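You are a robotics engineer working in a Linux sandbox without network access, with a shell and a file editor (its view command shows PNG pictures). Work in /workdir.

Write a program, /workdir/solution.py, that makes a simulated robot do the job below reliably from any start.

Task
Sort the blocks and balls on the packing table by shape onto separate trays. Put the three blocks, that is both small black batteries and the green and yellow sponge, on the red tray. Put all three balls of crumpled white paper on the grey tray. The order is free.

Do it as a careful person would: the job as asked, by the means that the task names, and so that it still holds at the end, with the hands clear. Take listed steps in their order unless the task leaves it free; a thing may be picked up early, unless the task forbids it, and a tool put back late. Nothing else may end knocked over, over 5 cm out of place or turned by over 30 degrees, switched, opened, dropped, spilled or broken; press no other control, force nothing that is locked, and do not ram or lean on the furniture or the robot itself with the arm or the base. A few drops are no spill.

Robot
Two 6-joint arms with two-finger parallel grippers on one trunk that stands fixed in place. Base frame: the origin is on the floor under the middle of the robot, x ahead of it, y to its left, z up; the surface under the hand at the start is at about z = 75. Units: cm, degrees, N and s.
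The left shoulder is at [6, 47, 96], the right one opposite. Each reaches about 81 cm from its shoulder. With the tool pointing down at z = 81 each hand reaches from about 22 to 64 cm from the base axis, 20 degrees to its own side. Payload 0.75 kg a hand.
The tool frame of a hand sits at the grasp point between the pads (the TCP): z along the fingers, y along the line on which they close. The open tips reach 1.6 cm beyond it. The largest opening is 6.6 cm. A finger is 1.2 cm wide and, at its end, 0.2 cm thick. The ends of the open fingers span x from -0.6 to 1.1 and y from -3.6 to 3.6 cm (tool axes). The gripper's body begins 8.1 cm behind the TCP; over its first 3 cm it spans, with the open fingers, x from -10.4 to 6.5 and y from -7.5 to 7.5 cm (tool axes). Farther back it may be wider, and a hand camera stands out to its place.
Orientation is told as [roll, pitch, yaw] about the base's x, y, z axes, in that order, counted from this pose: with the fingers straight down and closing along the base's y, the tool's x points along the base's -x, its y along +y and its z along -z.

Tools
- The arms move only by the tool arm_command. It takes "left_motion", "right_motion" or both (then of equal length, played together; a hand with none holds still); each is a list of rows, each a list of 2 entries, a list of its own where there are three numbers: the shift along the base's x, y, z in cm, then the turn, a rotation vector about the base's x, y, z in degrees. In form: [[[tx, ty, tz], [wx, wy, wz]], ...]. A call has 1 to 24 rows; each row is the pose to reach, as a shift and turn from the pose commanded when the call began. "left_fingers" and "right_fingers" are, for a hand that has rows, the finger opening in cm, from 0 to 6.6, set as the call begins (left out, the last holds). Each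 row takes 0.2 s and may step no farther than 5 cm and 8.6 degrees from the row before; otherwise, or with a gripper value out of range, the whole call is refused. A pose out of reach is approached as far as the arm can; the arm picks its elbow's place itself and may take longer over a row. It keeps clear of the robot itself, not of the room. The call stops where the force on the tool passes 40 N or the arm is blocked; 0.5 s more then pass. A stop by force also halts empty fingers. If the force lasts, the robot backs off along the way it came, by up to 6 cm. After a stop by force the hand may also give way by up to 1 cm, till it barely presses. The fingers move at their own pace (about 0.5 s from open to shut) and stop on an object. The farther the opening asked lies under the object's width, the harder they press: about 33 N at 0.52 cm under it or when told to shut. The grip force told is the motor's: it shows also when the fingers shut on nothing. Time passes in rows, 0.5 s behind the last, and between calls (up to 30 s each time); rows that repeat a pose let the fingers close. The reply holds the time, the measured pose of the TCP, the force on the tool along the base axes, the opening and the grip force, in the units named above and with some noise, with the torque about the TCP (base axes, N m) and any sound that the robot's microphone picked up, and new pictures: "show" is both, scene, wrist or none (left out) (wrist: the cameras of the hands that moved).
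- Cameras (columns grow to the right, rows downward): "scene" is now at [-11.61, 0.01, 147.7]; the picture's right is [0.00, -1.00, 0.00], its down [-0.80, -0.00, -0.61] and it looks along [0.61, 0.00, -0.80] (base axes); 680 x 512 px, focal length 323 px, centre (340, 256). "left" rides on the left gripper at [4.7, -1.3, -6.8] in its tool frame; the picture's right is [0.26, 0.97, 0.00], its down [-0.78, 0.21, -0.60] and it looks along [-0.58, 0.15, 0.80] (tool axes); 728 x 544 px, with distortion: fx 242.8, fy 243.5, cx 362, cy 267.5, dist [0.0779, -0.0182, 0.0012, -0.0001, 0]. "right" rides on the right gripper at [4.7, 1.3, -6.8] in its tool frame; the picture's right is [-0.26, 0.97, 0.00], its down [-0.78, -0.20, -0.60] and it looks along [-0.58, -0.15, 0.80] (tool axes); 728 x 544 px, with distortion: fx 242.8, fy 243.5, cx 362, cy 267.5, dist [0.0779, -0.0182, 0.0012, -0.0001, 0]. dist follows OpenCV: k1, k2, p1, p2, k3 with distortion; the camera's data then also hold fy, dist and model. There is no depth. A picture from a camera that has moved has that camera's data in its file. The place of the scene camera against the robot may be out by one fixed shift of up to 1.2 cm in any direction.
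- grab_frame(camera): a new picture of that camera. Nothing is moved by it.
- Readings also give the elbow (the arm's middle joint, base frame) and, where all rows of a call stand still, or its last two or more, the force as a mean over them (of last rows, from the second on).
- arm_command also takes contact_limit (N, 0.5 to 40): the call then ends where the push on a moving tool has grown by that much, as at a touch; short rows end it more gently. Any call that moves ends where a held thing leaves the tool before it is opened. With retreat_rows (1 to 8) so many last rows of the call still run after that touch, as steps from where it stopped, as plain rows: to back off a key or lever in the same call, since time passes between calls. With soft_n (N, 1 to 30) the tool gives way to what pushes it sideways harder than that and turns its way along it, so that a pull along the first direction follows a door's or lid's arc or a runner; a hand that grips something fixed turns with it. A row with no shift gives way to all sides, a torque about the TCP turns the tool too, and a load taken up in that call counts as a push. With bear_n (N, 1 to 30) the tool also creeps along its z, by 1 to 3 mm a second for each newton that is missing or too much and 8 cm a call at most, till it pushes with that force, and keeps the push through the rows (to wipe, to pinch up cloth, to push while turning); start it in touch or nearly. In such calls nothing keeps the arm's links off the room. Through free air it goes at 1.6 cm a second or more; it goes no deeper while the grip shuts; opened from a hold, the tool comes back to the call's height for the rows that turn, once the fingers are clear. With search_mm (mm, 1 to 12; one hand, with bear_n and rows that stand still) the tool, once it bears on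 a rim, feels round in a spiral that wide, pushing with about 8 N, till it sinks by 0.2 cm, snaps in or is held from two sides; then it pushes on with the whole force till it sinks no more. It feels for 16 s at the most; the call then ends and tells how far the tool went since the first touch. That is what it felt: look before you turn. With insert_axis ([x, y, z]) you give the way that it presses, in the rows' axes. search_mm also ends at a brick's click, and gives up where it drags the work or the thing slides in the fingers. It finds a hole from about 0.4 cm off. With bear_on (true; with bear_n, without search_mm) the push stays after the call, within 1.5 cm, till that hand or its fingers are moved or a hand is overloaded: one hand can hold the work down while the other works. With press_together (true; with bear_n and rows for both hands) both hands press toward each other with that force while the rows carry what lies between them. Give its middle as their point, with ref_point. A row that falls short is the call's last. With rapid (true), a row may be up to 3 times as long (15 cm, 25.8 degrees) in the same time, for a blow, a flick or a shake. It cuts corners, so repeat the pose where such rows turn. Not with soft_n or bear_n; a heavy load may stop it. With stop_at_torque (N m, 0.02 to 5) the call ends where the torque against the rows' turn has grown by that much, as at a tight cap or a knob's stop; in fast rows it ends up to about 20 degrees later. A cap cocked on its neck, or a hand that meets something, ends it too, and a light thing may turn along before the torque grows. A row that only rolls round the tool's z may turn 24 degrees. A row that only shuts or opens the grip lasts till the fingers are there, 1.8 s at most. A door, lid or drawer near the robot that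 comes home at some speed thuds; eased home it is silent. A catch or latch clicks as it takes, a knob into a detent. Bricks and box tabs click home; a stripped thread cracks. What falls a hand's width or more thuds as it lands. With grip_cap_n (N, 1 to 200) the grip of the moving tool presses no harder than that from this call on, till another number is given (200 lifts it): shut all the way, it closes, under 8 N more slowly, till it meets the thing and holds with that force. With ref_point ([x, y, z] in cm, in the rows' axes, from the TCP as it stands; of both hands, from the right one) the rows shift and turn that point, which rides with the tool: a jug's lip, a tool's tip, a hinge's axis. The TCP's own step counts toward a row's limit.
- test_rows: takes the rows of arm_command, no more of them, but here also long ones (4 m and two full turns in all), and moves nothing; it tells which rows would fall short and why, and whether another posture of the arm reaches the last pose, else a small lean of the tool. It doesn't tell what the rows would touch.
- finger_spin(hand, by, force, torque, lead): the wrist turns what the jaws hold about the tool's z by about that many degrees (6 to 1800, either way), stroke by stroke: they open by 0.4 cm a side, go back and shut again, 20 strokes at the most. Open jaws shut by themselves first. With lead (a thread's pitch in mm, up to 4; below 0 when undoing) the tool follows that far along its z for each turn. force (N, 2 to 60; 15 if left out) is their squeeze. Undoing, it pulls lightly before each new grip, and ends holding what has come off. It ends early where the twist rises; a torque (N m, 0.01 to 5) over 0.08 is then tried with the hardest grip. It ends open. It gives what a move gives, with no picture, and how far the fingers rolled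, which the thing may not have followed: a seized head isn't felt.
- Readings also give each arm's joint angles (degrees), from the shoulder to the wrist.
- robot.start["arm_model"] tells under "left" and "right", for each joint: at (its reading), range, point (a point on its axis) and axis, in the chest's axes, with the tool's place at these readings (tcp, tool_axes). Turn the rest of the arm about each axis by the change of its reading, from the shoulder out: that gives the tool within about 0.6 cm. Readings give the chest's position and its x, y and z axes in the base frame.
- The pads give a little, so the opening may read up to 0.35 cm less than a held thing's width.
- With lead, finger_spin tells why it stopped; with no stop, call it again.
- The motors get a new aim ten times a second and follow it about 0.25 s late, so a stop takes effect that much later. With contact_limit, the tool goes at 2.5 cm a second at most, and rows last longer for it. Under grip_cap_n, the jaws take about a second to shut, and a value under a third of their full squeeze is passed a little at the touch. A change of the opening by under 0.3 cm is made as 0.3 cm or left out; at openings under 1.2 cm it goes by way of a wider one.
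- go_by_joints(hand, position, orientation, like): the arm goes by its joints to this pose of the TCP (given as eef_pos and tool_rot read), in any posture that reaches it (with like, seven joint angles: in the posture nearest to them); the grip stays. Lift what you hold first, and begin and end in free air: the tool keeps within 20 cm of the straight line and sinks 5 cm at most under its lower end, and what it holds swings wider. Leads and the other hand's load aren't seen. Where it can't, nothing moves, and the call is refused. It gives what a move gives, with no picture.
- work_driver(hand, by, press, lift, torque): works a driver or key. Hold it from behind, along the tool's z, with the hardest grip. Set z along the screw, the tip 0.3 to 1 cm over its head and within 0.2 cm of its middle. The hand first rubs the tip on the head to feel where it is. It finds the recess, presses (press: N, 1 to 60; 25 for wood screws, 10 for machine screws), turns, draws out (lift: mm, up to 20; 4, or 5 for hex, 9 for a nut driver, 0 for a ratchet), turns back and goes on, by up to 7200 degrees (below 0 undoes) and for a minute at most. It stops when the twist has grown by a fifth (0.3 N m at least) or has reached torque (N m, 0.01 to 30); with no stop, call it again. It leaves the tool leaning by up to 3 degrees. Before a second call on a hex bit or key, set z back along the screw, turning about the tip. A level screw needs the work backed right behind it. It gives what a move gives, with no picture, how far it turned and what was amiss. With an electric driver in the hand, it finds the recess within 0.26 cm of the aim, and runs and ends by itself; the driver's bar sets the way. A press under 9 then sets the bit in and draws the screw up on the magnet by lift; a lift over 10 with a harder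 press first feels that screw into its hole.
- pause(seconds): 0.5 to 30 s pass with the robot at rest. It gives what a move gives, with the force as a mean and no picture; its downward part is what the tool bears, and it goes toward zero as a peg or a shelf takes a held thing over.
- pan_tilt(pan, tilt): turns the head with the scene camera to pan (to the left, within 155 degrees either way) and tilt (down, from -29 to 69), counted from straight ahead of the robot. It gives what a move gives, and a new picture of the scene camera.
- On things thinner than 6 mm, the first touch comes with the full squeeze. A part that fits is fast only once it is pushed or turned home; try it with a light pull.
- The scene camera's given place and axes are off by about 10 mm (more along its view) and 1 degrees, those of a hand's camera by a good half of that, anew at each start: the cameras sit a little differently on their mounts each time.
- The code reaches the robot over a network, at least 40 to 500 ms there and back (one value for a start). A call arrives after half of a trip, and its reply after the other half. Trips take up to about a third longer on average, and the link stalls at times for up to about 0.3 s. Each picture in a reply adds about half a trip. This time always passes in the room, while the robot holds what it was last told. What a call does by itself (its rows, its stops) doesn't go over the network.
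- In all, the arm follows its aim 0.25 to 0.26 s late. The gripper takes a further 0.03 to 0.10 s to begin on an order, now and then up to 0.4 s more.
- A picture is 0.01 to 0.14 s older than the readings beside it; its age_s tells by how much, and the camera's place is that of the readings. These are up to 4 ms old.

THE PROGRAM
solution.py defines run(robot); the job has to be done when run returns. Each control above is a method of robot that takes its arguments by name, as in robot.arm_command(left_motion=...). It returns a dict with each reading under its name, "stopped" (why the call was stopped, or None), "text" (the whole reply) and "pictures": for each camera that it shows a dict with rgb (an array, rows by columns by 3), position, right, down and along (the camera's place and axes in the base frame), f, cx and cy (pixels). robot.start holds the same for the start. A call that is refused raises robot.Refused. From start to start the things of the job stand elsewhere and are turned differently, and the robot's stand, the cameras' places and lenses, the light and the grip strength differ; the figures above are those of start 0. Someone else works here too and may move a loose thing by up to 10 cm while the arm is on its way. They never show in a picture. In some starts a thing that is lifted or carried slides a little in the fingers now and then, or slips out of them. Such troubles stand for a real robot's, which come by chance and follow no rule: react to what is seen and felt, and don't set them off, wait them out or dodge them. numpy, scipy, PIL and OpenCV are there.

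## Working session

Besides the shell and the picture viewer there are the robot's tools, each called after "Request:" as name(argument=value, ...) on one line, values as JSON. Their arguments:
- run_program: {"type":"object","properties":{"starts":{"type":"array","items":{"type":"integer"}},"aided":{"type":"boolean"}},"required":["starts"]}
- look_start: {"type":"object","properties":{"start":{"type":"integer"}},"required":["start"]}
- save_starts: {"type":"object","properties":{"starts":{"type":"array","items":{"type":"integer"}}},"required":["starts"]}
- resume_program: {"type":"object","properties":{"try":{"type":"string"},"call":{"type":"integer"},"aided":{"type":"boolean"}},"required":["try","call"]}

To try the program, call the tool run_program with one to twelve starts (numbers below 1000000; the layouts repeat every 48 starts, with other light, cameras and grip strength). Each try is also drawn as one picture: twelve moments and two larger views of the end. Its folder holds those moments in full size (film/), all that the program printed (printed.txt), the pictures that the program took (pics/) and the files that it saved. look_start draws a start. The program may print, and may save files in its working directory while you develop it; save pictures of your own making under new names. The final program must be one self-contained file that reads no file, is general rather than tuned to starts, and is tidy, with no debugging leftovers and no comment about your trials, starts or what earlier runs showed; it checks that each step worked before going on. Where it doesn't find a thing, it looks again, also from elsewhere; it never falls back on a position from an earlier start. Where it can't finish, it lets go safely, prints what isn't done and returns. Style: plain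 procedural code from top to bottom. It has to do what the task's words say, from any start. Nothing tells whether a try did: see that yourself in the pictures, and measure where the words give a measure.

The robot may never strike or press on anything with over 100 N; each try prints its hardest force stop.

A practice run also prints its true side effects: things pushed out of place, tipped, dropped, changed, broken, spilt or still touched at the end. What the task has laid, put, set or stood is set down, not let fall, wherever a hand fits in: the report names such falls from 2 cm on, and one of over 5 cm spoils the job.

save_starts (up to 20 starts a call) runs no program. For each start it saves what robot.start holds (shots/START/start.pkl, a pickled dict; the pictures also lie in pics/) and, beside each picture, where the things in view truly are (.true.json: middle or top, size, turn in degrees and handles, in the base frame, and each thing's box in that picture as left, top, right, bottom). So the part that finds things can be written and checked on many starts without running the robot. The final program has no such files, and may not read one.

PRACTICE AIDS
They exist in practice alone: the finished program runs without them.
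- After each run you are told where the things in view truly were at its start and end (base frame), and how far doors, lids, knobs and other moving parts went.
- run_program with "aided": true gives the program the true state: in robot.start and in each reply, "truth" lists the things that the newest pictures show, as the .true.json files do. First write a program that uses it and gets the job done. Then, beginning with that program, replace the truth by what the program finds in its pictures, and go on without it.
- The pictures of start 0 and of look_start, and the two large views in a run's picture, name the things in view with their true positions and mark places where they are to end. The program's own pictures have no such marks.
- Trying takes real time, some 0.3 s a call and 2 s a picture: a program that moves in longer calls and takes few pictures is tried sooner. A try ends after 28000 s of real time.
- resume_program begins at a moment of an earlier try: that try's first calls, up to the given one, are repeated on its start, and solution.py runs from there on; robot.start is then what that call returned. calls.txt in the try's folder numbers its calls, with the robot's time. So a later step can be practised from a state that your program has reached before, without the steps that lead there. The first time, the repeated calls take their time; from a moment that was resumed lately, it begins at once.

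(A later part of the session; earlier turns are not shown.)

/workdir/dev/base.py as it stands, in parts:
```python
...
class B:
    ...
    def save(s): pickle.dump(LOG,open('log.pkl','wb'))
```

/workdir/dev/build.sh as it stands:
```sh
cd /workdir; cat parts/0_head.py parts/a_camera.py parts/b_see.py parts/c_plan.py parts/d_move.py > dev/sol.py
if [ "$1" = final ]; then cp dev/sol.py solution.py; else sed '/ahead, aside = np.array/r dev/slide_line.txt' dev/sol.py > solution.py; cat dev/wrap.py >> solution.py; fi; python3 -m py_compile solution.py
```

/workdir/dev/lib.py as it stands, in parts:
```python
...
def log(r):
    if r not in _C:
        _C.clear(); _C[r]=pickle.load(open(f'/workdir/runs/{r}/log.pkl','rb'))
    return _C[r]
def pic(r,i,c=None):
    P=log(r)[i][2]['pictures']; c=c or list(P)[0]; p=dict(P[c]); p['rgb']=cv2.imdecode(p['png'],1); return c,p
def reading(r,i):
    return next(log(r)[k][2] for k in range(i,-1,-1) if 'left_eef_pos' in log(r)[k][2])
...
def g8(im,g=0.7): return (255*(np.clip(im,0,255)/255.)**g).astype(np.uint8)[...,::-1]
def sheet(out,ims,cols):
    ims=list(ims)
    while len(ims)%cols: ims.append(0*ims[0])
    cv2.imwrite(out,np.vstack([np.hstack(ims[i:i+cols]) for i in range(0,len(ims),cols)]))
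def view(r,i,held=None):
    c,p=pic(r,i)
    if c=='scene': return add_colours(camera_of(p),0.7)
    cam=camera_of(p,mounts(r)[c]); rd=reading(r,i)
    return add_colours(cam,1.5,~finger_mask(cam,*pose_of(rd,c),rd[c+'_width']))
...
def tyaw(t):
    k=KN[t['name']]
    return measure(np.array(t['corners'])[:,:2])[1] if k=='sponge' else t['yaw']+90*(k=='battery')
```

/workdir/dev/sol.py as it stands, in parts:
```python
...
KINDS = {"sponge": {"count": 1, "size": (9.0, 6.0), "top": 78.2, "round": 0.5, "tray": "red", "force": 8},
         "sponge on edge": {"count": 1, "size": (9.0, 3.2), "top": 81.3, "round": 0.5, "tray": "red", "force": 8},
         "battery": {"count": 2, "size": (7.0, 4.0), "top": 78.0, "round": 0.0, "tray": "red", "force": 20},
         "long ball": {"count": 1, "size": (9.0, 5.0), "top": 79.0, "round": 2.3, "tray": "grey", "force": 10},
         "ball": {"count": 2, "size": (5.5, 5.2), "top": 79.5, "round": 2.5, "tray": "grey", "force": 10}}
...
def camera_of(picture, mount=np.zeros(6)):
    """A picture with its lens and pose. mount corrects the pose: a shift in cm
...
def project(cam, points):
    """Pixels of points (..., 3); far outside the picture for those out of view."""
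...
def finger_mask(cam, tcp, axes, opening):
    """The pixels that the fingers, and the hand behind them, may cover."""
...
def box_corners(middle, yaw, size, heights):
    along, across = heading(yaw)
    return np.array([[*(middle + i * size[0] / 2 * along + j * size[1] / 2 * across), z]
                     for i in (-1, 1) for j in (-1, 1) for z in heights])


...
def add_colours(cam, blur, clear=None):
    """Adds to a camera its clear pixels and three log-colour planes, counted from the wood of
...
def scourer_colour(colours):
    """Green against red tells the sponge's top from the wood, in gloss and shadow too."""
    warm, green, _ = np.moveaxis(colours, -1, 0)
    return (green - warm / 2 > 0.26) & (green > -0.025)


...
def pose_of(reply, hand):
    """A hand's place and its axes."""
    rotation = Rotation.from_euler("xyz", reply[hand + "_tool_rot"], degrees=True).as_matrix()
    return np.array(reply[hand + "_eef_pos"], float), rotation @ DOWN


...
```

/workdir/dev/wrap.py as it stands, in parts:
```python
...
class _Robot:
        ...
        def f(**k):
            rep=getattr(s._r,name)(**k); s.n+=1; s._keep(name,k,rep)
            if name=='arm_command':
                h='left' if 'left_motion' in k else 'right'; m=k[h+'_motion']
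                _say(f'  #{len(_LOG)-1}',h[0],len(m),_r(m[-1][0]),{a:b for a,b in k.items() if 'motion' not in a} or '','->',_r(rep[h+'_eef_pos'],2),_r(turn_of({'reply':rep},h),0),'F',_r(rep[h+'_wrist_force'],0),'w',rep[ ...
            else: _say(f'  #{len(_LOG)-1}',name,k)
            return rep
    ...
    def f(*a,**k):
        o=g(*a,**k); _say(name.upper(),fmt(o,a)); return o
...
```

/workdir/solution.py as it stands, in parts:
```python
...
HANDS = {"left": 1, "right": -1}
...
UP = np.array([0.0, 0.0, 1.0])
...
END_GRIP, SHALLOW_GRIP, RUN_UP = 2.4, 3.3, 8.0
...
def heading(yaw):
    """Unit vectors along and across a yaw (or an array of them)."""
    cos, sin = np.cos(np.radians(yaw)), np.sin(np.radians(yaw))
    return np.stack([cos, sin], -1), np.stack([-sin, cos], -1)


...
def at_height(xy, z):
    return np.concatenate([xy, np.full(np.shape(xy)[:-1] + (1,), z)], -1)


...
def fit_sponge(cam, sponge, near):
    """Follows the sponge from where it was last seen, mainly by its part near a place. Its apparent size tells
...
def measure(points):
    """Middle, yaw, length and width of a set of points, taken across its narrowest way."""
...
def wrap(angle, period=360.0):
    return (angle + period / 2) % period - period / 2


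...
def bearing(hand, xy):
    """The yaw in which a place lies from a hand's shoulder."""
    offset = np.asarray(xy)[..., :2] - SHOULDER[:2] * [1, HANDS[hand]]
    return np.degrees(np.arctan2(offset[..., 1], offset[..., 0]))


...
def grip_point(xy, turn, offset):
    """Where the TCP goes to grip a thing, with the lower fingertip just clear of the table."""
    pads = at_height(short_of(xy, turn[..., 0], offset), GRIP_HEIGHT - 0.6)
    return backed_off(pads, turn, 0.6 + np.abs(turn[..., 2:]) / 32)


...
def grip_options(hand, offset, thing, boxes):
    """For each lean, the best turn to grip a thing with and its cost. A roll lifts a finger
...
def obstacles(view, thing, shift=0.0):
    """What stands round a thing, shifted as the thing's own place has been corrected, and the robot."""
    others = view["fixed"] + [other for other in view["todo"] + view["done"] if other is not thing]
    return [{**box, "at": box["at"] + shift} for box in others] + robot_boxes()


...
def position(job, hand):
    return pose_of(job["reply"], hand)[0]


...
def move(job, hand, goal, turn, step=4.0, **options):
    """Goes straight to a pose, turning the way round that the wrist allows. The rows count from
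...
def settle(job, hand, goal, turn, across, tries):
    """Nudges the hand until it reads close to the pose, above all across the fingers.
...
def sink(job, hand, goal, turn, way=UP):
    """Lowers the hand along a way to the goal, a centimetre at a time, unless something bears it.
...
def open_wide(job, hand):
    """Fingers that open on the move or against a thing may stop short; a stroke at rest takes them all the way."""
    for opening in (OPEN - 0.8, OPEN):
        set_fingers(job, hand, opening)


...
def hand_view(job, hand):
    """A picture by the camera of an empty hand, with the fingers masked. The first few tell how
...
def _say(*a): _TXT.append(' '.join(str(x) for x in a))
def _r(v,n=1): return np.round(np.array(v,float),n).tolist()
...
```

```bash
cd /workdir && cat > dev/y3.py <<'E'

# ramp experiments
_plan=plan
def plan(view):
    view['todo']=[t for t in view['todo'] if t['kind']=='sponge']
    if not view['todo'] or view['todo'][0]['tried']: return None
    thing=view['todo'][0]; boxes=obstacles(view,thing); best=None
    for hand in HANDS:
        costs,turns=grip_options(hand,END_GRIP,thing,boxes); i=costs.argmin()
        if best is None or costs[i]<best['cost']: best={"thing":thing,"hand":hand,"offset":END_GRIP,"cost":costs[i],"floor":0.0,"via":None,"grip":turns[i],"put":(thing['at'],turns[i])}
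    return best
def align_scene(job,tray): return True
def _t():
    t=[t for t in _LOG[-1][2].get('truth',[]) if t['name']=='sponge']
    return (np.array(t[0]['centre']),measure(np.array(t[0]['corners'])[:,:2])[1],t[0]['top_z']) if t else (np.zeros(3),0,0)
def slide_in(job,hand,sponge,turn,offset):
    def place(a,h): return grip_point(sponge['at'],turn,a)+(h+np.clip(sponge['top']-78.2,-1,1))*UP
    open_wide(job,hand)
    move(job,hand,at_height(place(7,0)[:2],position(job,hand)[2]+1.5),turn,1.5); sink(job,hand,place(7,1.3),turn)
    _say('EXP turn',hand,_r(turn,0),'twist',round(wrap(turn[0]-bearing(hand,sponge['at']))))
    PATHS={'ramp':[(7,1.3),(6.3,1.3),(5.6,1.3),(5.0,1.3),(4.5,0.9),(4.0,0.5),(3.5,0.05),(3.0,-0.4)],
           'high':[(7,1.5),(6.3,1.5),(5.6,1.5),(5.0,1.5),(4.4,1.5),(3.8,1.5),(3.2,1.5),(2.8,1.1),(2.5,0.4)]}
    for aim in (0,0.25,-0.25,0.45,-0.45):
        for name,path in PATHS.items():
            o=[]; t0=None
            for a,h in path+[None][:0]:
                goal=place(a,h)+aim*at_height(heading(turn[0])[1],0.)
                move(job,hand,goal,turn,0.6); settle(job,hand,goal,turn,0.1,5)
                sponge=fit_sponge(hand_view(job,hand),sponge,position(job,hand)[:2]); t=_t(); t0=t0 or t
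                tw=wrap(sponge['yaw']-turn[0],180); turn=turn+[tw,0,0]
                inward,left=(at_height(x,0.) for x in heading(turn[0])); e=place(0,0)-position(job,hand)
                if a<6: o.append(f"{e@inward:.1f}/{-e@left:+.2f}/{-e[2]:.1f}"+(f"[{np.linalg.norm((t[0]-t0[0])[:2]):.1f},{wrap(t[1]-t0[1],180):+.0f},{t[2]-78.2:.1f}]" if np.linalg.norm(t[0]-t0[0])>0.15 or t[2]>78.3 else ''))
                if t[2]>79.3 or np.linalg.norm(t[0]-t0[0])>1.3: break
            _say('EXP',name,aim,*o)
            goal=place(7.3,1.3); move(job,hand,goal,turn,0.6)
            sponge=fit_sponge(hand_view(job,hand),sponge,position(job,hand)[:2]); turn=turn+[wrap(sponge['yaw']-turn[0],180),0,0]
            if _t()[2]>79: _say('EXP flipped'); return None
    return None
E
sh dev/build.sh; cat dev/y3.py >> solution.py; python3 -m py_compile solution.py; for r in 034_start160 034_start166 035_start216 035_start200 038_start276 034_start155 034_start188 035_start212; do grep -h "PLAN sponge" runs/$r/trace.txt | head -1 | cut -c1-130; done
```

```text
PLAN sponge[40.4, -38.43]y-29 s4.0 v0.99 c67/6 right via=None o2.4 cost 0.9 grip [-29.0, 12.0, 0.0] put [58.3, -12.0] [29.0, 14.0,
PLAN sponge[38.64, -36.73]y-9 s4.0 v0.99 c77/5 right via=None o2.4 cost 2.2 grip [-9.0, 12.0, 0.0] put [59.2, -9.0] [30.0, 20.0, 0
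PLAN sponge[36.71, -45.26]y58 s4.0 v0.99 c76/5 right via=None o2.4 cost 0.4 grip [58.0, 6.0, 0.0] put [58.4, -17.1] [29.0, 8.0, 0.
PLAN sponge[33.19, -34.34]y13 s4.0 v1.00 c74/5 right via=None o2.4 cost 1.5 grip [13.0, 2.0, 0.0] put [53.8, -6.8] [30.0, 12.0, 0.
PLAN sponge[44.76, -42.63]y1 s4.0 v0.99 c83/7 right via=None o2.4 cost 0.6 grip [1.0, 10.0, 0.0] put [60.1, -15.9] [30.0, 12.0, 0.
PLAN sponge[37.97, -40.91]y27 s4.0 v1.00 c74/4 right via=None o2.4 cost 1.2 grip [27.0, 6.0, 0.0] put [58.8, -12.4] [29.0, 14.0, 0
PLAN sponge[38.3, -37.71]y-84 s4.0 v1.00 c76/4 right via=None o2.4 cost 3.1 grip [96.0, 20.0, 0.0] put [63.0, -11.5] [32.0, 26.0, 
PLAN sponge[29.75, -31.53]y82 s4.0 v1.00 c74/5 right via=None o2.4 cost 2.8 grip [82.0, 20.0, 0.0] put [58.3, -5.8] [30.0, 24.0, 0
```

Request:
run_program(starts=[216,276,155,212], aided=true)

```text
start 216: the program ran to its end; ended at 922 s after 1031 calls; force stops 7, the hardest at 42 N; side effects: sponge tipped; stock tray was pushed out of place; picture: runs/042_start216/film.png
truly, at the start (base frame, cm): printer battery middle [22.1, -16.9, 76.5], turned 110.0 degrees; red tray top [60.0, -15.0, 75.3], turned -90.0 degrees; printer battery middle [26.1, 5.6, 76.5], turned 119.0 degrees; sponge middle [37.6, -46.0, 76.6]; crumpled wrapper middle [39.3, 8.0, 77.0], turned -92.0 degrees; grey tray top [58.0, 6.5, 75.4], turned -90.0 degrees; paper ball middle [37.7, -2.4, 77.2], turned -82.0 degrees; paper ball middle [37.4, 33.8, 77.2], turned -48.0 degrees; mailer box right flap middle [61.7, -57.4, 82.6], turned to 152.0 degrees (shut 0.0, open 180.0); short wrapped lamp middle [59.3, -42.3, 77.4], turned -88.0 degrees; long wrapped lamp middle [61.1, -46.5, 77.4], turned -88.0 degrees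; mailer box middle [61.0, -44.2, 78.0], turned -88.0 degrees; long wrapped lamp middle [61.8, -51.1, 77.4], turned -88.0 degrees; long wrapped lamp middle [60.6, -37.3, 77.4], turned -89.0 degrees; green pass sticker middle [50.0, 20.1, 75.1], turned -90.0 degrees; mailer box left flap middle [60.7, -30.4, 80.8], turned to 180.1 degrees (shut 0.0, open 180.0)
truly, at the end (base frame, cm): printer battery middle [21.2, -17.7, 76.5], turned 99.0 degrees; red tray top [44.1, -13.7, 75.3], turned -92.0 degrees; printer battery middle [26.1, 5.6, 76.5], turned 119.0 degrees; sponge middle [24.7, -36.0, 79.8]; crumpled wrapper middle [39.3, 8.0, 77.0], turned -92.0 degrees; grey tray top [58.3, 7.1, 75.4], turned -91.0 degrees; paper ball middle [37.9, 0.1, 77.2], turned -64.0 degrees; paper ball middle [37.4, 33.8, 77.2], turned -48.0 degrees; mailer box right flap middle [61.7, -57.4, 82.6], turned to 152.0 degrees (shut 0.0, open 180.0); parcel scale tare button middle [48.7, 34.1, 76.9], slid to -0.0 (shut 0.0, open 0.2); short wrapped lamp middle [59.3, -42.3, 77.4], turned -88.0 degrees; long wrapped lamp middle [61.1, -46.5, 77.4], turned -88.0 degrees; long wrapped lamp middle [61.8, -51.1, 77.4], turned -88.0 degrees; mailer box middle [61.0, -44.2, 78.0], turned -88.0 degrees; parcel scale middle [59.5, 41.5, 75.9], turned -90.0 degrees; long wrapped lamp middle [60.6, -37.3, 77.4], turned -89.0 degrees
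truly, parts that move: mailer box right flap turns from 0 (shut) to 180 (open) degrees: 152 at the start, 152 to 152 on the way, 152 at the end; mailer box left flap turns from 0 (shut) to 180 (open) degrees: 180.1 at the start, 180.1 to 180.1 on the way, 180.1 at the end; mailer box lid turns from 0 (shut) to 180 (open) degrees: 180.4 at the start, 180.4 to 180.4 on the way, 180.4 at the end; parcel scale tare button slides from 0 (shut) to 2 (open) mm: -0 at the start, -0 to -0 on the way, -0 at the end
Not done: the red tray lacks 3 of its 3 things; the grey tray lacks 3 of its 3 things

start 276: the program ran to its end; ended at 373 s after 492 calls; force stops 0; side effects: box was pushed out of place; picture: runs/042_start276/film.png
truly, at the start (base frame, cm): printer battery middle [34.4, -32.1, 76.5], turned 168.0 degrees; red tray top [60.0, -15.0, 75.3], turned -90.0 degrees; printer battery middle [23.5, 6.1, 76.5], turned 101.0 degrees; sponge middle [44.4, -43.9, 76.6]; crumpled wrapper middle [36.2, 8.0, 77.0], turned -23.0 degrees; grey tray top [58.0, 6.5, 75.4], turned -90.0 degrees; paper ball middle [31.1, -2.1, 77.2], turned 37.0 degrees; paper ball middle [36.5, 33.1, 77.2], turned -6.0 degrees; green pass sticker middle [50.0, 20.1, 75.1], turned -90.0 degrees; grey tray middle [58.0, 6.5, 76.5], turned -90.0 degrees; green pass sticker middle [55.0, 20.5, 75.1], turned -80.0 degrees; sticker sheet middle [55.0, 20.5, 75.0], turned -86.0 degrees; parcel scale tare button middle [48.8, 34.0, 76.9], slid to -0.0 (shut 0.0, open 0.2)
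truly, at the end (base frame, cm): printer battery middle [34.4, -32.1, 76.5], turned 168.0 degrees; red tray top [60.0, -15.0, 75.3], turned -90.0 degrees; printer battery middle [23.5, 6.1, 76.5], turned 101.0 degrees; sponge middle [56.1, -37.5, 76.6]; crumpled wrapper middle [36.2, 8.0, 77.0], turned -23.0 degrees; grey tray top [58.0, 6.5, 75.4], turned -90.0 degrees; paper ball middle [31.1, -2.1, 77.2], turned 37.0 degrees; paper ball middle [36.5, 33.1, 77.2], turned -6.0 degrees; mailer box right flap middle [66.8, -56.7, 82.5], turned to 153.7 degrees (shut 0.0, open 180.0); parcel scale middle [59.5, 41.5, 75.9], turned -90.0 degrees; long wrapped lamp middle [68.3, -50.6, 77.4], turned -102.0 degrees; long wrapped lamp middle [68.8, -46.0, 77.4], turned -102.0 degrees; short wrapped lamp middle [68.0, -41.4, 77.4], turned -101.0 degrees
truly, parts that move: parcel scale tare button slides from 0 (shut) to 2 (open) mm: -0 at the start, -0 to -0 on the way, -0 at the end; mailer box right flap turns from 0 (shut) to 180 (open) degrees: 152 at the start, 152 to 153.7 on the way, 153.7 at the end; mailer box left flap turns from 0 (shut) to 180 (open) degrees: 180.1 at the start, 180.1 to 182 on the way, 182 at the end
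Not done: the red tray lacks 3 of its 3 things; the grey tray lacks 3 of its 3 things

start 155: the program ran to its end; ended at 458 s after 490 calls; force stops 0; side effects: none; picture: runs/042_start155/film.png
truly, at the start (base frame, cm): printer battery middle [28.3, -26.6, 76.5], turned -4.0 degrees; red tray top [60.0, -10.0, 75.3], turned -90.0 degrees; printer battery middle [34.7, 14.1, 76.5], turned 116.0 degrees; sponge middle [38.4, -41.6, 76.6]; crumpled wrapper middle [28.8, 25.6, 77.0], turned 148.0 degrees; grey tray top [58.0, 11.5, 75.4], turned -90.0 degrees; paper ball middle [34.4, -5.7, 77.2], turned -116.0 degrees; paper ball middle [42.3, 26.6, 77.2], turned -172.0 degrees; mailer box left flap middle [60.7, -25.4, 80.8], turned to 180.1 degrees (shut 0.0, open 180.0); red tray middle [60.0, -10.0, 77.5], turned -90.0 degrees; green pass sticker middle [50.0, 25.1, 75.1], turned -90.0 degrees; long wrapped lamp middle [60.6, -32.3, 77.4], turned -89.0 degrees; grey tray middle [58.0, 11.5, 76.5], turned -90.0 degrees; short wrapped lamp middle [59.3, -37.3, 77.4], turned -88.0 degrees
truly, at the end (base frame, cm): printer battery middle [28.3, -26.6, 76.5], turned -4.0 degrees; red tray top [60.0, -10.0, 75.3], turned -90.0 degrees; printer battery middle [34.7, 14.1, 76.5], turned 116.0 degrees; sponge middle [51.7, -29.9, 76.6]; crumpled wrapper middle [28.8, 25.6, 77.0], turned 148.0 degrees; grey tray top [58.0, 11.5, 75.4], turned -90.0 degrees; paper ball middle [34.4, -5.7, 77.2], turned -116.0 degrees; paper ball middle [42.3, 26.6, 77.2], turned -172.0 degrees; mailer box right flap middle [62.5, -52.3, 82.5], turned to 153.1 degrees (shut 0.0, open 180.0); parcel scale middle [59.5, 46.5, 75.9], turned -90.0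 degrees; long wrapped lamp middle [63.9, -46.1, 77.4], turned -101.0 degrees; long wrapped lamp middle [64.3, -41.4, 77.4], turned -100.0 degrees; green pass sticker middle [50.0, 25.1, 75.1], turned -90.0 degrees; short wrapped lamp middle [63.3, -36.9, 77.4], turned -100.0 degrees; mailer box middle [64.7, -39.1, 78.0], turned -101.0 degrees; green pass sticker middle [55.0, 25.5, 75.1], turned -80.0 degrees
truly, parts that move: mailer box left flap turns from 0 (shut) to 180 (open) degrees: 180.1 at the start, 180.1 to 181.4 on the way, 181.4 at the end; parcel scale tare button slides from 0 (shut) to 2 (open) mm: -0 at the start, -0 to -0 on the way, -0 at the end; mailer box right flap turns from 0 (shut) to 180 (open) degrees: 152 at the start, 152 to 153.1 on the way, 153.1 at the end
Not done: the red tray lacks 3 of its 3 things; the grey tray lacks 3 of its 3 things

start 212: the program ran to its end; ended at 364 s after 393 calls; force stops 0; side effects: sponge tipped; picture: runs/042_start212/film.png
truly, at the start (base frame, cm): printer battery middle [22.7, -11.2, 76.5], turned 109.0 degrees; red tray top [60.0, -5.0, 75.3], turned -90.0 degrees; printer battery middle [27.7, 8.3, 76.5], turned 147.0 degrees; sponge middle [30.4, -32.3, 76.6]; crumpled wrapper middle [35.9, 16.7, 77.0], turned -85.0 degrees; grey tray top [58.0, 16.5, 75.4], turned -90.0 degrees; paper ball middle [32.5, -1.1, 77.2], turned 28.0 degrees; paper ball middle [31.4, 39.8, 77.2], turned -158.0 degrees; mailer box left flap middle [60.7, -20.4, 80.8], turned to 180.1 degrees (shut 0.0, open 180.0); red tray middle [60.0, -5.0, 77.5], turned -90.0 degrees; green pass sticker middle [50.0, 30.1, 75.1], turned -90.0 degrees; grey tray middle [58.0, 16.5, 76.5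], turned -90.0 degrees; long wrapped lamp middle [60.6, -27.3, 77.4], turned -89.0 degrees; short wrapped lamp middle [59.3, -32.3, 77.4], turned -88.0 degrees; green pass sticker middle [55.0, 30.5, 75.1], turned -80.0 degrees; sticker sheet middle [55.0, 30.5, 75.0], turned -86.0 degrees
truly, at the end (base frame, cm): printer battery middle [22.7, -11.2, 76.5], turned 109.0 degrees; red tray top [60.0, -5.0, 75.3], turned -90.0 degrees; printer battery middle [27.7, 8.3, 76.5], turned 147.0 degrees; sponge middle [26.3, -25.8, 79.7]; crumpled wrapper middle [35.9, 16.7, 77.0], turned -85.0 degrees; grey tray top [58.0, 16.5, 75.4], turned -90.0 degrees; paper ball middle [32.5, -1.1, 77.2], turned 28.0 degrees; paper ball middle [31.4, 39.8, 77.2], turned -158.0 degrees; mailer box right flap middle [61.7, -47.4, 82.6], turned to 152.0 degrees (shut 0.0, open 180.0); parcel scale middle [59.5, 51.5, 75.9], turned -90.0 degrees; green pass sticker middle [50.0, 30.1, 75.1], turned -90.0 degrees; long wrapped lamp middle [61.8, -41.2, 77.4], turned -88.0 degrees; long wrapped lamp middle [61.1, -36.5, 77.4], turned -88.0 degrees; short wrapped lamp middle [59.3, -32.3, 77.4], turned -88.0 degrees; green pass sticker middle [55.0, 30.5, 75.1], turned -80.0 degrees; sticker sheet middle [55.0, 30.5, 75.0], turned -86.0 degrees
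truly, parts that move: mailer box left flap turns from 0 (shut) to 180 (open) degrees: 180.1 at the start, 180.1 to 180.1 on the way, 180.1 at the end; mailer box right flap turns from 0 (shut) to 180 (open) degrees: 152 at the start, 152 to 152 on the way, 152 at the end; parcel scale tare button slides from 0 (shut) to 2 (open) mm: -0 at the start, -0 to -0 on the way, -0 at the end
Not done: the red tray lacks 3 of its 3 things; the grey tray lacks 3 of its 3 things
```

```bash
cd /workdir && mkdir -p old7 && cp parts/* old7/ && sh dev/build.sh final && for s in 216 276 155 212; do echo == $s; grep "^EXP" runs/042_start$s/trace.txt | cut -c5-230 | head -13; done
```

```text
== 216
turn right [60.0, 0.0, 0.0] twist 59
ramp 0 5.5/+0.13/1.2 5.0/+0.00/1.2 4.6/+0.15/0.7 4.3/-0.08/0.4[0.4,+1,0.0] 3.9/-0.11/-0.0[0.7,+1,0.0] 3.0/-0.09/-0.5[0.8,-0,0.0]
high 0 5.4/-0.01/1.7 5.3/+0.21/1.3 4.5/+0.06/1.4 3.6/-0.05/1.7 3.4/-0.00/1.8 2.9/-0.04/1.3 2.6/-0.10/0.5
ramp 0.25 5.6/+0.29/1.2 5.0/+0.50/1.2 4.7/+0.37/0.9 4.4/+0.36/0.5[0.5,+5,0.2] 4.2/+0.31/0.2[1.3,+14,0.6]
high 0.25 5.6/+0.32/1.6 4.9/+0.36/1.4 4.7/+0.41/1.5[0.3,+4,0.0] 4.6/+0.36/1.6[1.3,+8,0.0]
ramp -0.25 5.5/-0.34/1.2 4.9/-0.25/1.2 4.5/-0.19/1.1 4.0/-0.11/0.5[0.2,+2,0.0] 3.7/-0.15/-0.0[0.4,+1,0.0] 3.2/-0.15/-0.4[0.7,+1,0.0]
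high -0.25 5.6/-0.24/1.5 4.8/-0.29/1.6 4.6/-0.31/1.6 3.7/-0.17/1.5 3.6/-0.16/1.5[0.4,-2,0.0] 2.9/-0.15/1.2[0.6,-0,0.0] 2.8/-0.09/0.3[0.8,-3,0.0]
ramp 0.45 5.5/+0.48/1.3 5.1/+0.47/1.2 5.0/+0.53/0.9[0.5,+4,0.0] 4.8/+0.31/0.4[1.5,+8,0.1]
high 0.45 5.7/+0.40/1.5 4.9/+0.43/1.4 4.8/+0.35/1.5[0.5,+2,0.0] 4.6/+0.30/1.5[1.3,+6,0.0]
ramp -0.45 5.5/-0.62/1.5 5.1/-0.43/1.3 4.9/-0.46/1.3[0.3,-2,0.0] 4.4/-0.29/0.4[0.9,-4,0.0] 4.2/-0.22/0.2[1.6,-5,0.0]
high -0.45 5.5/-0.35/1.5 4.9/-0.47/1.4 4.8/-0.41/1.4[0.2,+0,0.0] 4.7/-0.08/1.5[1.4,-4,0.0]
turn right [86.0, 0.0, 0.0] twist 69
ramp 0 5.5/+0.04/1.2 4.8/+0.05/1.2 4.6/-0.17/0.9 4.1/-0.22/0.5[0.3,-4,0.0] 4.2/-0.06/0.0[1.1,-8,0.0] 3.5/-0.18/-0.6[1.7,-12,0.0]
== 276
turn right [0.0, 0.0, 0.0] twist -4
ramp 0 5.5/+0.03/1.3 5.0/-0.07/1.3 4.6/+0.05/0.8 4.2/-0.05/0.4 3.5/-0.03/0.1 3.1/-0.19/-0.4[0.4,+0,0.0]
high 0 5.5/+0.01/1.6 4.9/+0.05/1.5 4.5/+0.04/1.4 3.7/-0.14/1.5 3.3/-0.09/1.5 2.7/-0.04/1.1 2.6/-0.03/0.6
ramp 0.25 5.6/+0.15/1.5 5.1/+0.21/1.1 4.7/+0.21/0.9 4.3/+0.16/0.5[0.6,+4,0.0] 3.9/-0.02/-0.1[1.2,+6,0.0] 3.5/-0.07/-0.4[1.8,+8,0.0]
high 0.25 5.5/+0.33/1.7 5.0/+0.35/1.4 4.5/+0.32/1.4 4.3/+0.32/1.5[0.7,+4,0.0] 3.7/+0.22/1.5[0.9,+6,0.1] 3.4/+0.00/1.1[1.5,+6,0.2]
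ramp -0.25 5.5/-0.24/1.4 5.1/-0.31/1.3 4.2/-0.20/0.9 4.1/-0.19/0.5 3.6/-0.22/-0.0 3.1/-0.19/-0.4
high -0.25 5.6/-0.16/1.5 5.0/-0.23/1.5 4.4/-0.31/1.5 3.9/-0.24/1.4 3.5/-0.27/1.5 2.8/-0.26/1.2[0.2,-2,0.0] 2.6/-0.31/0.5[0.2,-2,0.0]
ramp 0.45 5.4/+0.49/1.2 5.2/+0.54/1.3 4.6/+0.49/0.9 4.1/+0.43/0.6[0.2,+0,0.0] 3.9/+0.48/0.0[0.3,-0,0.1] 3.6/+0.23/-0.5[0.9,+2,0.5]
high 0.45 5.5/+0.41/1.5 5.0/+0.47/1.5 4.6/+0.37/1.4 4.1/+0.29/1.5[0.3,-0,0.0] 3.9/+0.20/1.6[1.1,+2,0.1] 3.5/+0.14/1.1[2.1,+4,0.0]
ramp -0.45 5.6/-0.52/1.4 5.0/-0.50/1.2 4.5/-0.40/0.9 3.9/-0.33/0.5[0.2,+0,0.0] 3.6/-0.37/0.2[0.2,+0,0.0] 3.2/-0.16/-0.4[0.4,+0,0.0]
high -0.45 5.5/-0.54/1.5 5.1/-0.49/1.4 4.6/-0.50/1.6 4.0/-0.71/1.6[0.3,-2,0.0] 3.8/-0.64/1.5[0.8,-6,0.0] 3.6/-0.39/1.2[1.5,-11,0.1]
turn right [4.0, 14.0, 0.0] twist -5
ramp 0 5.6/+0.11/1.4 5.0/+0.11/1.2 4.5/-0.02/0.9 3.9/-0.07/0.5 3.4/-0.07/0.1 3.1/-0.02/-0.3
== 155
turn right [32.0, 0.0, 0.0] twist 22
ramp 0 5.6/+0.10/1.3 4.9/+0.02/1.2 4.4/-0.06/0.9 4.0/-0.05/0.5 3.5/-0.07/0.1[0.2,-1,0.0] 3.3/-0.06/-0.3[0.3,-1,0.0]
high 0 5.6/-0.04/1.4 5.0/-0.11/1.6 4.4/+0.08/1.4 4.0/-0.06/1.4 3.4/-0.00/1.6[0.4,+2,0.0] 2.9/-0.09/1.1[0.4,+1,0.0] 2.7/-0.08/0.5[0.4,+1,0.0]
ramp 0.25 5.5/+0.36/1.3 4.9/+0.37/1.3 4.6/+0.25/0.9 4.4/+0.24/0.5[0.4,+3,0.2] 3.9/-0.08/-0.1[0.9,+5,0.0] 3.5/-0.05/-0.3[1.6,+4,0.0]
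high 0.25 5.5/+0.37/1.6 5.1/+0.34/1.4 4.4/+0.18/1.5 4.2/+0.12/1.5[0.5,+0,0.0] 3.7/-0.07/1.5[1.3,+2,0.0]
ramp -0.25 5.6/-0.35/1.2 5.0/-0.31/1.3 4.3/-0.13/0.9 4.1/-0.24/0.5 3.8/-0.06/-0.1[0.4,+0,0.0] 3.2/-0.14/-0.4[0.5,-0,0.0]
high -0.25 5.6/-0.39/1.7 5.1/-0.20/1.4 4.4/-0.15/1.5 3.8/-0.15/1.5 3.6/-0.17/1.5[0.3,-1,0.0] 3.1/-0.13/1.2[0.7,-3,0.0] 2.7/-0.16/0.4[0.7,-2,0.0]
ramp 0.45 5.5/+0.42/1.4 4.8/+0.47/1.3 4.7/+0.40/0.9 4.4/+0.36/0.6[0.4,+4,0.1] 4.1/+0.32/0.1[1.3,+11,0.5]
high 0.45 5.8/+0.39/1.5 4.9/+0.52/1.3 4.7/+0.57/1.6[0.3,+2,0.0] 4.5/+0.58/1.6[1.1,+6,0.0] 4.3/+0.54/1.5[2.2,+12,0.0]
ramp -0.45 5.5/-0.50/1.2 5.0/-0.41/1.3 4.7/-0.37/0.9 4.1/-0.22/0.5[0.4,+0,0.0] 4.0/-0.19/0.0[0.8,+1,0.0] 3.4/-0.06/-0.4[1.4,+0,0.0]
high -0.45 5.4/-0.43/1.6 4.9/-0.41/1.6 4.7/-0.49/1.4[0.2,+0,0.0] 4.5/-0.48/1.4[0.9,-5,0.0] 4.3/-0.48/1.5[2.2,-12,0.0]
turn right [36.0, 10.0, 0.0] twist 18
ramp 0 5.5/+0.08/1.3 5.1/+0.00/1.3 4.5/+0.05/0.8 4.1/-0.04/0.4 3.5/-0.02/0.1 3.0/-0.03/-0.4
== 212
turn right [75.0, 0.0, 0.0] twist 44
ramp 0 5.7/-0.21/1.2 4.9/-0.04/1.3 4.6/+0.11/1.0 4.3/-0.02/0.5[0.3,+2,0.1] 4.1/-0.01/0.1[0.9,+6,0.5] 3.9/-0.21/-0.3[1.6,+12,0.9]
high 0 5.6/-0.13/1.6 5.2/-0.04/1.6 4.4/+0.02/1.5 3.8/-0.10/1.4 3.6/-0.38/1.5[0.4,-0,0.0] 3.0/-0.18/1.2[0.6,-4,0.0] 2.8/-0.34/0.4[0.9,-6,0.0]
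ramp 0.25 5.6/+0.22/1.3 5.1/+0.16/1.4 4.5/+0.13/0.8 4.2/+0.06/0.5[0.6,+2,0.0] 3.9/-0.03/-0.1[1.3,+7,0.3] 4.1/+0.22/-0.3[2.4,+8,1.3]
high 0.25 5.7/+0.30/1.6 4.9/+0.15/1.3 4.8/+0.00/1.4[0.3,-1,0.0] 4.3/+0.04/1.4[0.8,+2,0.0] 4.2/+0.09/1.5[2.0,+6,0.0]
ramp -0.25 5.6/-0.40/1.3 5.0/-0.31/1.3 4.5/-0.44/1.2 3.8/-0.19/0.5 3.7/-0.18/-0.0 3.3/-0.34/-0.1[0.4,+1,0.0]
high -0.25 5.6/-0.34/1.6 5.0/-0.16/1.6 4.4/-0.31/1.4 3.9/-0.35/1.4 3.8/-0.19/1.5[0.5,-6,0.0] 3.3/-0.30/1.4[1.0,-8,0.0] 2.6/-0.25/0.4[1.2,-7,0.0]
ramp 0.45 5.6/+0.28/1.2 5.1/+0.45/1.2 4.6/+0.47/1.0 4.4/+0.46/0.6[0.4,+3,0.1] 4.2/+0.46/0.1[1.1,+6,0.5] 4.7/+1.14/0.5[2.1,+18,2.4]
high 0.45 5.7/+0.49/1.5 5.1/+0.32/1.4 4.5/+0.33/1.3[0.2,-1,0.0] 4.4/+0.36/1.4[0.6,+0,0.0] 3.9/+0.55/1.5[1.2,+2,0.0] 3.3/+0.68/1.6[1.6,+8,0.0]
ramp -0.45 5.7/-0.73/1.2 5.0/-0.59/1.2 4.5/-0.49/1.0 4.2/-0.55/0.8[0.2,-3,0.0] 3.6/-0.43/-0.5[0.7,-9,1.2]
high -0.45 5.8/-0.37/1.6 5.0/-0.60/1.5 4.4/-0.61/1.6 3.9/-0.45/1.5 3.4/-0.39/1.4 2.9/-0.40/1.2[0.2,+0,0.0] 2.6/-0.41/0.5[0.3,+0,0.0]
turn right [118.0, 14.0, 0.0] twist 64
ramp 0 5.6/-0.13/1.2 5.2/+0.10/1.1 4.5/-0.05/0.9 4.3/-0.12/0.6[0.2,+2,0.0] 3.9/-0.15/0.1[0.6,+4,0.1] 3.5/+0.45/-0.4[1.1,+8,0.0]
```

```bash
cd /workdir && cat > dev/s1.py <<'E'
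"""collect slide frames: cam, tcp, axes, true sponge"""
exec(open('/workdir/dev/lib.py').read())
import ast
def frames(r):
    L=open(f'/workdir/runs/{r}/trace.txt').read().split('\n'); out=[]; att=0
    lg=log(r); mt={}
    last=None; on=False
    for j,l in enumerate(L):
        if l.startswith('  #') and 'grab_frame' in l: last=int(l.split()[0][1:]); c=l.split("'")[3]
        if l.startswith('FIT_MOUNT'):
            c2=next(x for x in L[j::-1] if 'grab_frame' in x).split("'")[3]; mt[c2]=np.array(ast.literal_eval(l[10:]))
        if l.startswith('PLAN'): att+=1
        if l.startswith('EXP turn'): on=True; att+=1
        if l.startswith('TAKE'): on=False
        if l.startswith('SLIDE') or (on and l.startswith('  #') and 'grab_frame' in l): out.append((att,last,c,mt[c]))
    return out
def get(r,i,c,m):
    p0=pic(r,0,c)[1]; tcp,axes=pose_of(log(r)[0][2],c); p=pic(r,i,c)[1]
    then,now=camera_of(p0,m),camera_of(p,m); rd=reading(r,i)
    cam=add_colours(now,1.5,~finger_mask(then,tcp,axes,rd[c+'_width']))
    cam['tcp']=now['at']+then['axes']@(tcp-then['at'])@now['axes']; cam['tool']=now['axes'].T@then['axes']@axes
    t=[t for t in log(r)[i][2].get('truth',[]) if t['name']=='sponge']
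    cam['true']=t and dict(at=np.array(t[0]['centre'][:2]),yaw=tyaw(t[0]),top=t[0]['top_z'])
    return cam
if __name__=='__main__':
    ims=[]
    for a in sys.argv[1:]:
        r,i=a.split(':'); f=min(frames(r),key=lambda f:abs(f[1]-int(i))); cam=get(r,*f[1:])
        s={**KINDS['sponge'],**cam['true']}
        for _ in range(2): s=fit_sponge(cam,s,cam['tcp'][:2])
        im=np.ascontiguousarray(g8(cam['rgb'],.55))
        c=box_corners(s['at'],s['yaw'],s['size'],[s['top'],s['top']-.8]).reshape(4,2,3)[[0,1,3,2,0]]
        for k in (0,1):
            pts=np.vstack([np.linspace(c[j,k],c[j+1,k],20) for j in range(4)]); cv2.polylines(im,[(project(cam,pts)*16).astype(np.int32)],False,(0,0,255),1,cv2.LINE_AA,4)
        ims.append(im[60:460,90:640])
    sheet('/tmp/a.png',ims,2)
E
python3 dev/s1.py 038_start265:252 038_start265:247 038_start272:205 038_start242:290
```

```text
(no output)
```

View /tmp/a.png

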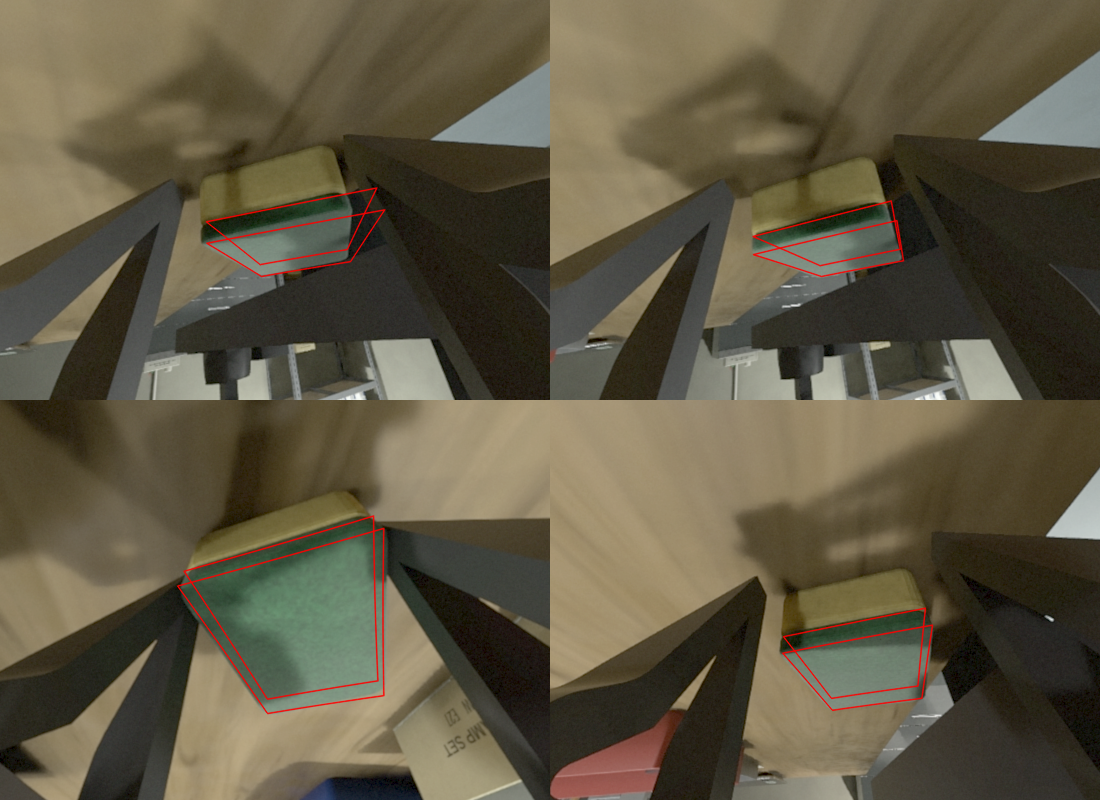

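```bash
cd /workdir && cat > dev/s2.py <<'E'
exec(open('/workdir/dev/s1.py').read().split("if __name__")[0])
ims=[]
for a in sys.argv[1:]:
    r,i=a.split(':'); f=min(frames(r),key=lambda f:abs(f[1]-int(i))); cam=get(r,*f[1:])
    im=np.ascontiguousarray(g8(cam['rgb'],.55)); m=im.copy(); own=scourer_colour(cam['colours']); m[own]=(m[own]*.5+[0,0,127]); m[~cam['clear']]//=3
    m[cam['colours'][...,2]<-2.8,0]=255
    ims.append(m[60:460,90:640])
    print(a,[cam['colours'][y,x] for x,y in ((455,290),(420,300),(380,310),(380,278),(470,360))])
sheet('/tmp/a.png',ims,2)
E
python3 dev/s2.py 038_start265:252 038_start265:247 038_start242:400 038_start242:290
```

```text
038_start265:252 [array([-0.64,  0.09, -2.49], dtype=float32), array([-0.66,  0.06, -0.5 ], dtype=float32), array([-0.67,  0.04,  0.05], dtype=float32), array([-0.78,  0.59, -1.46], dtype=float32), array([-0.43, -0.09, -1.67], dtype=float32)]
038_start265:247 [array([-0.27,  0.12, -2.65], dtype=float32), array([-0.67,  0.05, -0.38], dtype=float32), array([-0.67,  0.05,  0.16], dtype=float32), array([-0.22,  0.89, -2.55], dtype=float32), array([-0.33, -0.07, -1.64], dtype=float32)]
038_start242:400 [array([-0.43,  0.34, -1.78], dtype=float32), array([-0.64,  0.11, -0.1 ], dtype=float32), array([-0.63,  0.09,  0.01], dtype=float32), array([-0.6 ,  0.24, -0.98], dtype=float32), array([-0.17, -0.03, -1.66], dtype=float32)]
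038_start242:290 [array([-0.64,  0.23, -0.97], dtype=float32), array([-0.61,  0.19, -0.81], dtype=float32), array([-0.65,  0.14, -0.16], dtype=float32), array([ 0.3 ,  0.2 , -0.15], dtype=float32), array([-0.61, -0.09,  0.26], dtype=float32)]
```

View /tmp/a.png

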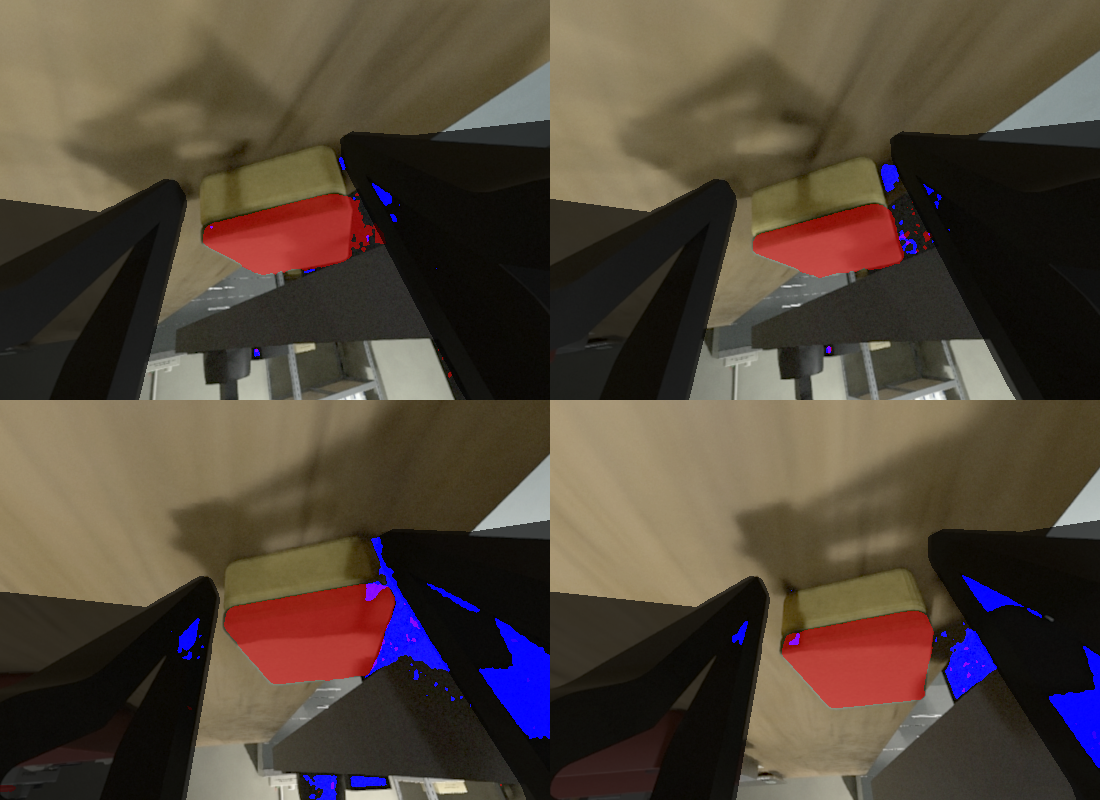

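```bash
cd /workdir && cat > dev/s3.py <<'E'
"""cache the slide frames of runs with the present fit"""
exec(open('/workdir/dev/s1.py').read().split("if __name__")[0])
import os; os.makedirs('/tmp/sf',exist_ok=True)
for r in sys.argv[1:]:
    out=[]; s=None; a0=None
    for att,i,c,m in frames(r):
        cam=get(r,i,c,m)
        if not cam['true'] or abs(cam['true']['top']-78.2)>0.25: continue
        if att!=a0 or s is None or np.linalg.norm(s['at']-cam['true']['at'])>2.5: s={**KINDS['sponge'],**cam['true']}; s=fit_sponge(cam,s,cam['tcp'][:2]); a0=att
        s=fit_sponge(cam,s,cam['tcp'][:2]); del cam['rgb']; cam['colours']=cam['colours'].astype(np.float16)
        out.append(dict(att=att,i=i,hand=c,cam=cam,fit=s))
    pickle.dump(out,open(f'/tmp/sf/{r}.pkl','wb')); print(r,len(out),end='; ')
E
nproc; df -h /tmp | tail -1; time (ls runs | grep -E '^(033|034|035|036|038|042)' | OMP_NUM_THREADS=1 OPENBLAS_NUM_THREADS=1 xargs -P $(nproc) -n 1 python3 dev/s3.py); du -sh /tmp/sf
```

```text
2
/dev/vda        252G   14G   68G  17% /
033_start121 154; 033_start15 193; 033_start4 27; 034_start150 17; 034_start155 25; 034_start149 55; 034_start166 10; 034_start160 10; 034_start188 9; 034_start186 18; 034_start190 10; 035_start200 18; 035_start210 18; 035_start205 50; 035_start212 10; 035_start213 31; 035_start216 11; 035_start218 26; 035_start215 67; 035_start221 17; 035_start223 49; 036_start149 31; 036_start215 12; 038_start242 75; 038_start250 20; 036_start223 134; 038_start272 10; 038_start276 12; 038_start281 19; 038_start265 81; 038_start283 16; 038_start287 19; 042_start212 102; 042_start155 180; 042_start276 182; 042_start216 291; 5.2G	/tmp/sf
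real	2m58.357s
user	5m13.219s
sys	0m23.646s
```

```bash
cd /workdir && cat > dev/s4.py <<'E'
exec(open('/workdir/dev/lib.py').read())
Hs=np.zeros((4,120,160))
for f in sorted(glob.glob('/tmp/sf/*.pkl')):
    F=pickle.load(open(f,'rb')); F=F[::max(1,len(F)//10)]
    for d in F:
        cam,s=d['cam'],d['fit']; col=cam['colours'].astype(np.float32)
        if s['clash']>0.16*s['covered']: continue
        def mask(g,z): 
            p=project(cam,box_corners(s['at'],s['yaw'],np.add(s['size'],g),z)); 
            return None if p.min()<-500 else cv2.fillConvexPoly(np.zeros(col.shape[:2],np.uint8),cv2.convexHull(p.astype(np.int32)),1)>0
        a,b,c=mask(-1.2,[s['top']-.05,s['top']-.65]),mask(1.2,[s['top']+.2,s['top']-1.2]),mask(4,[s['top']+.3,s['top']-1.5])
        if a is None or b is None or c is None: continue
        for k,m in enumerate((a&cam['clear'],c&~b&cam['clear'])):
            w,g,l=col[m].T
            ok=g-w/2>0.26
            Hs[k]+=np.histogram2d(l[ok],g[ok],(120,160),((-4.5,1.5),(-0.4,1.2)))[0]
            ok=g>-0.025
            Hs[k+2]+=np.histogram2d(l[ok],(g-w/2)[ok],(120,160),((-4.5,1.5),(-0.4,1.2)))[0]
np.save('/tmp/Hs.npy',Hs)
ims=[]
for k in (0,2):
    im=np.dstack([0*Hs[0],np.log1p(Hs[k])*28,np.log1p(Hs[k+1])*28]).clip(0,255).astype(np.uint8)[::-1]
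    im=cv2.resize(im,None,fx=4,fy=5,interpolation=0)
    for v in np.arange(-4,1.1,1): y=int((1.5-v)*100); cv2.line(im,(0,y),(640,y),(255,120,0)); cv2.putText(im,f'{v:.0f}',(2,y-2),0,.45,(255,255,255))
    for v in np.arange(-.2,1.1,.2): x=int((v+.4)*400); cv2.line(im,(x,0),(x,600),(255,120,0)); cv2.putText(im,f'{v:.1f}',(x+2,12),0,.45,(255,255,255))
    ims.append(im)
sheet('/tmp/a.png',ims,2)
E
python3 dev/s4.py
```

```text
(no output)
```

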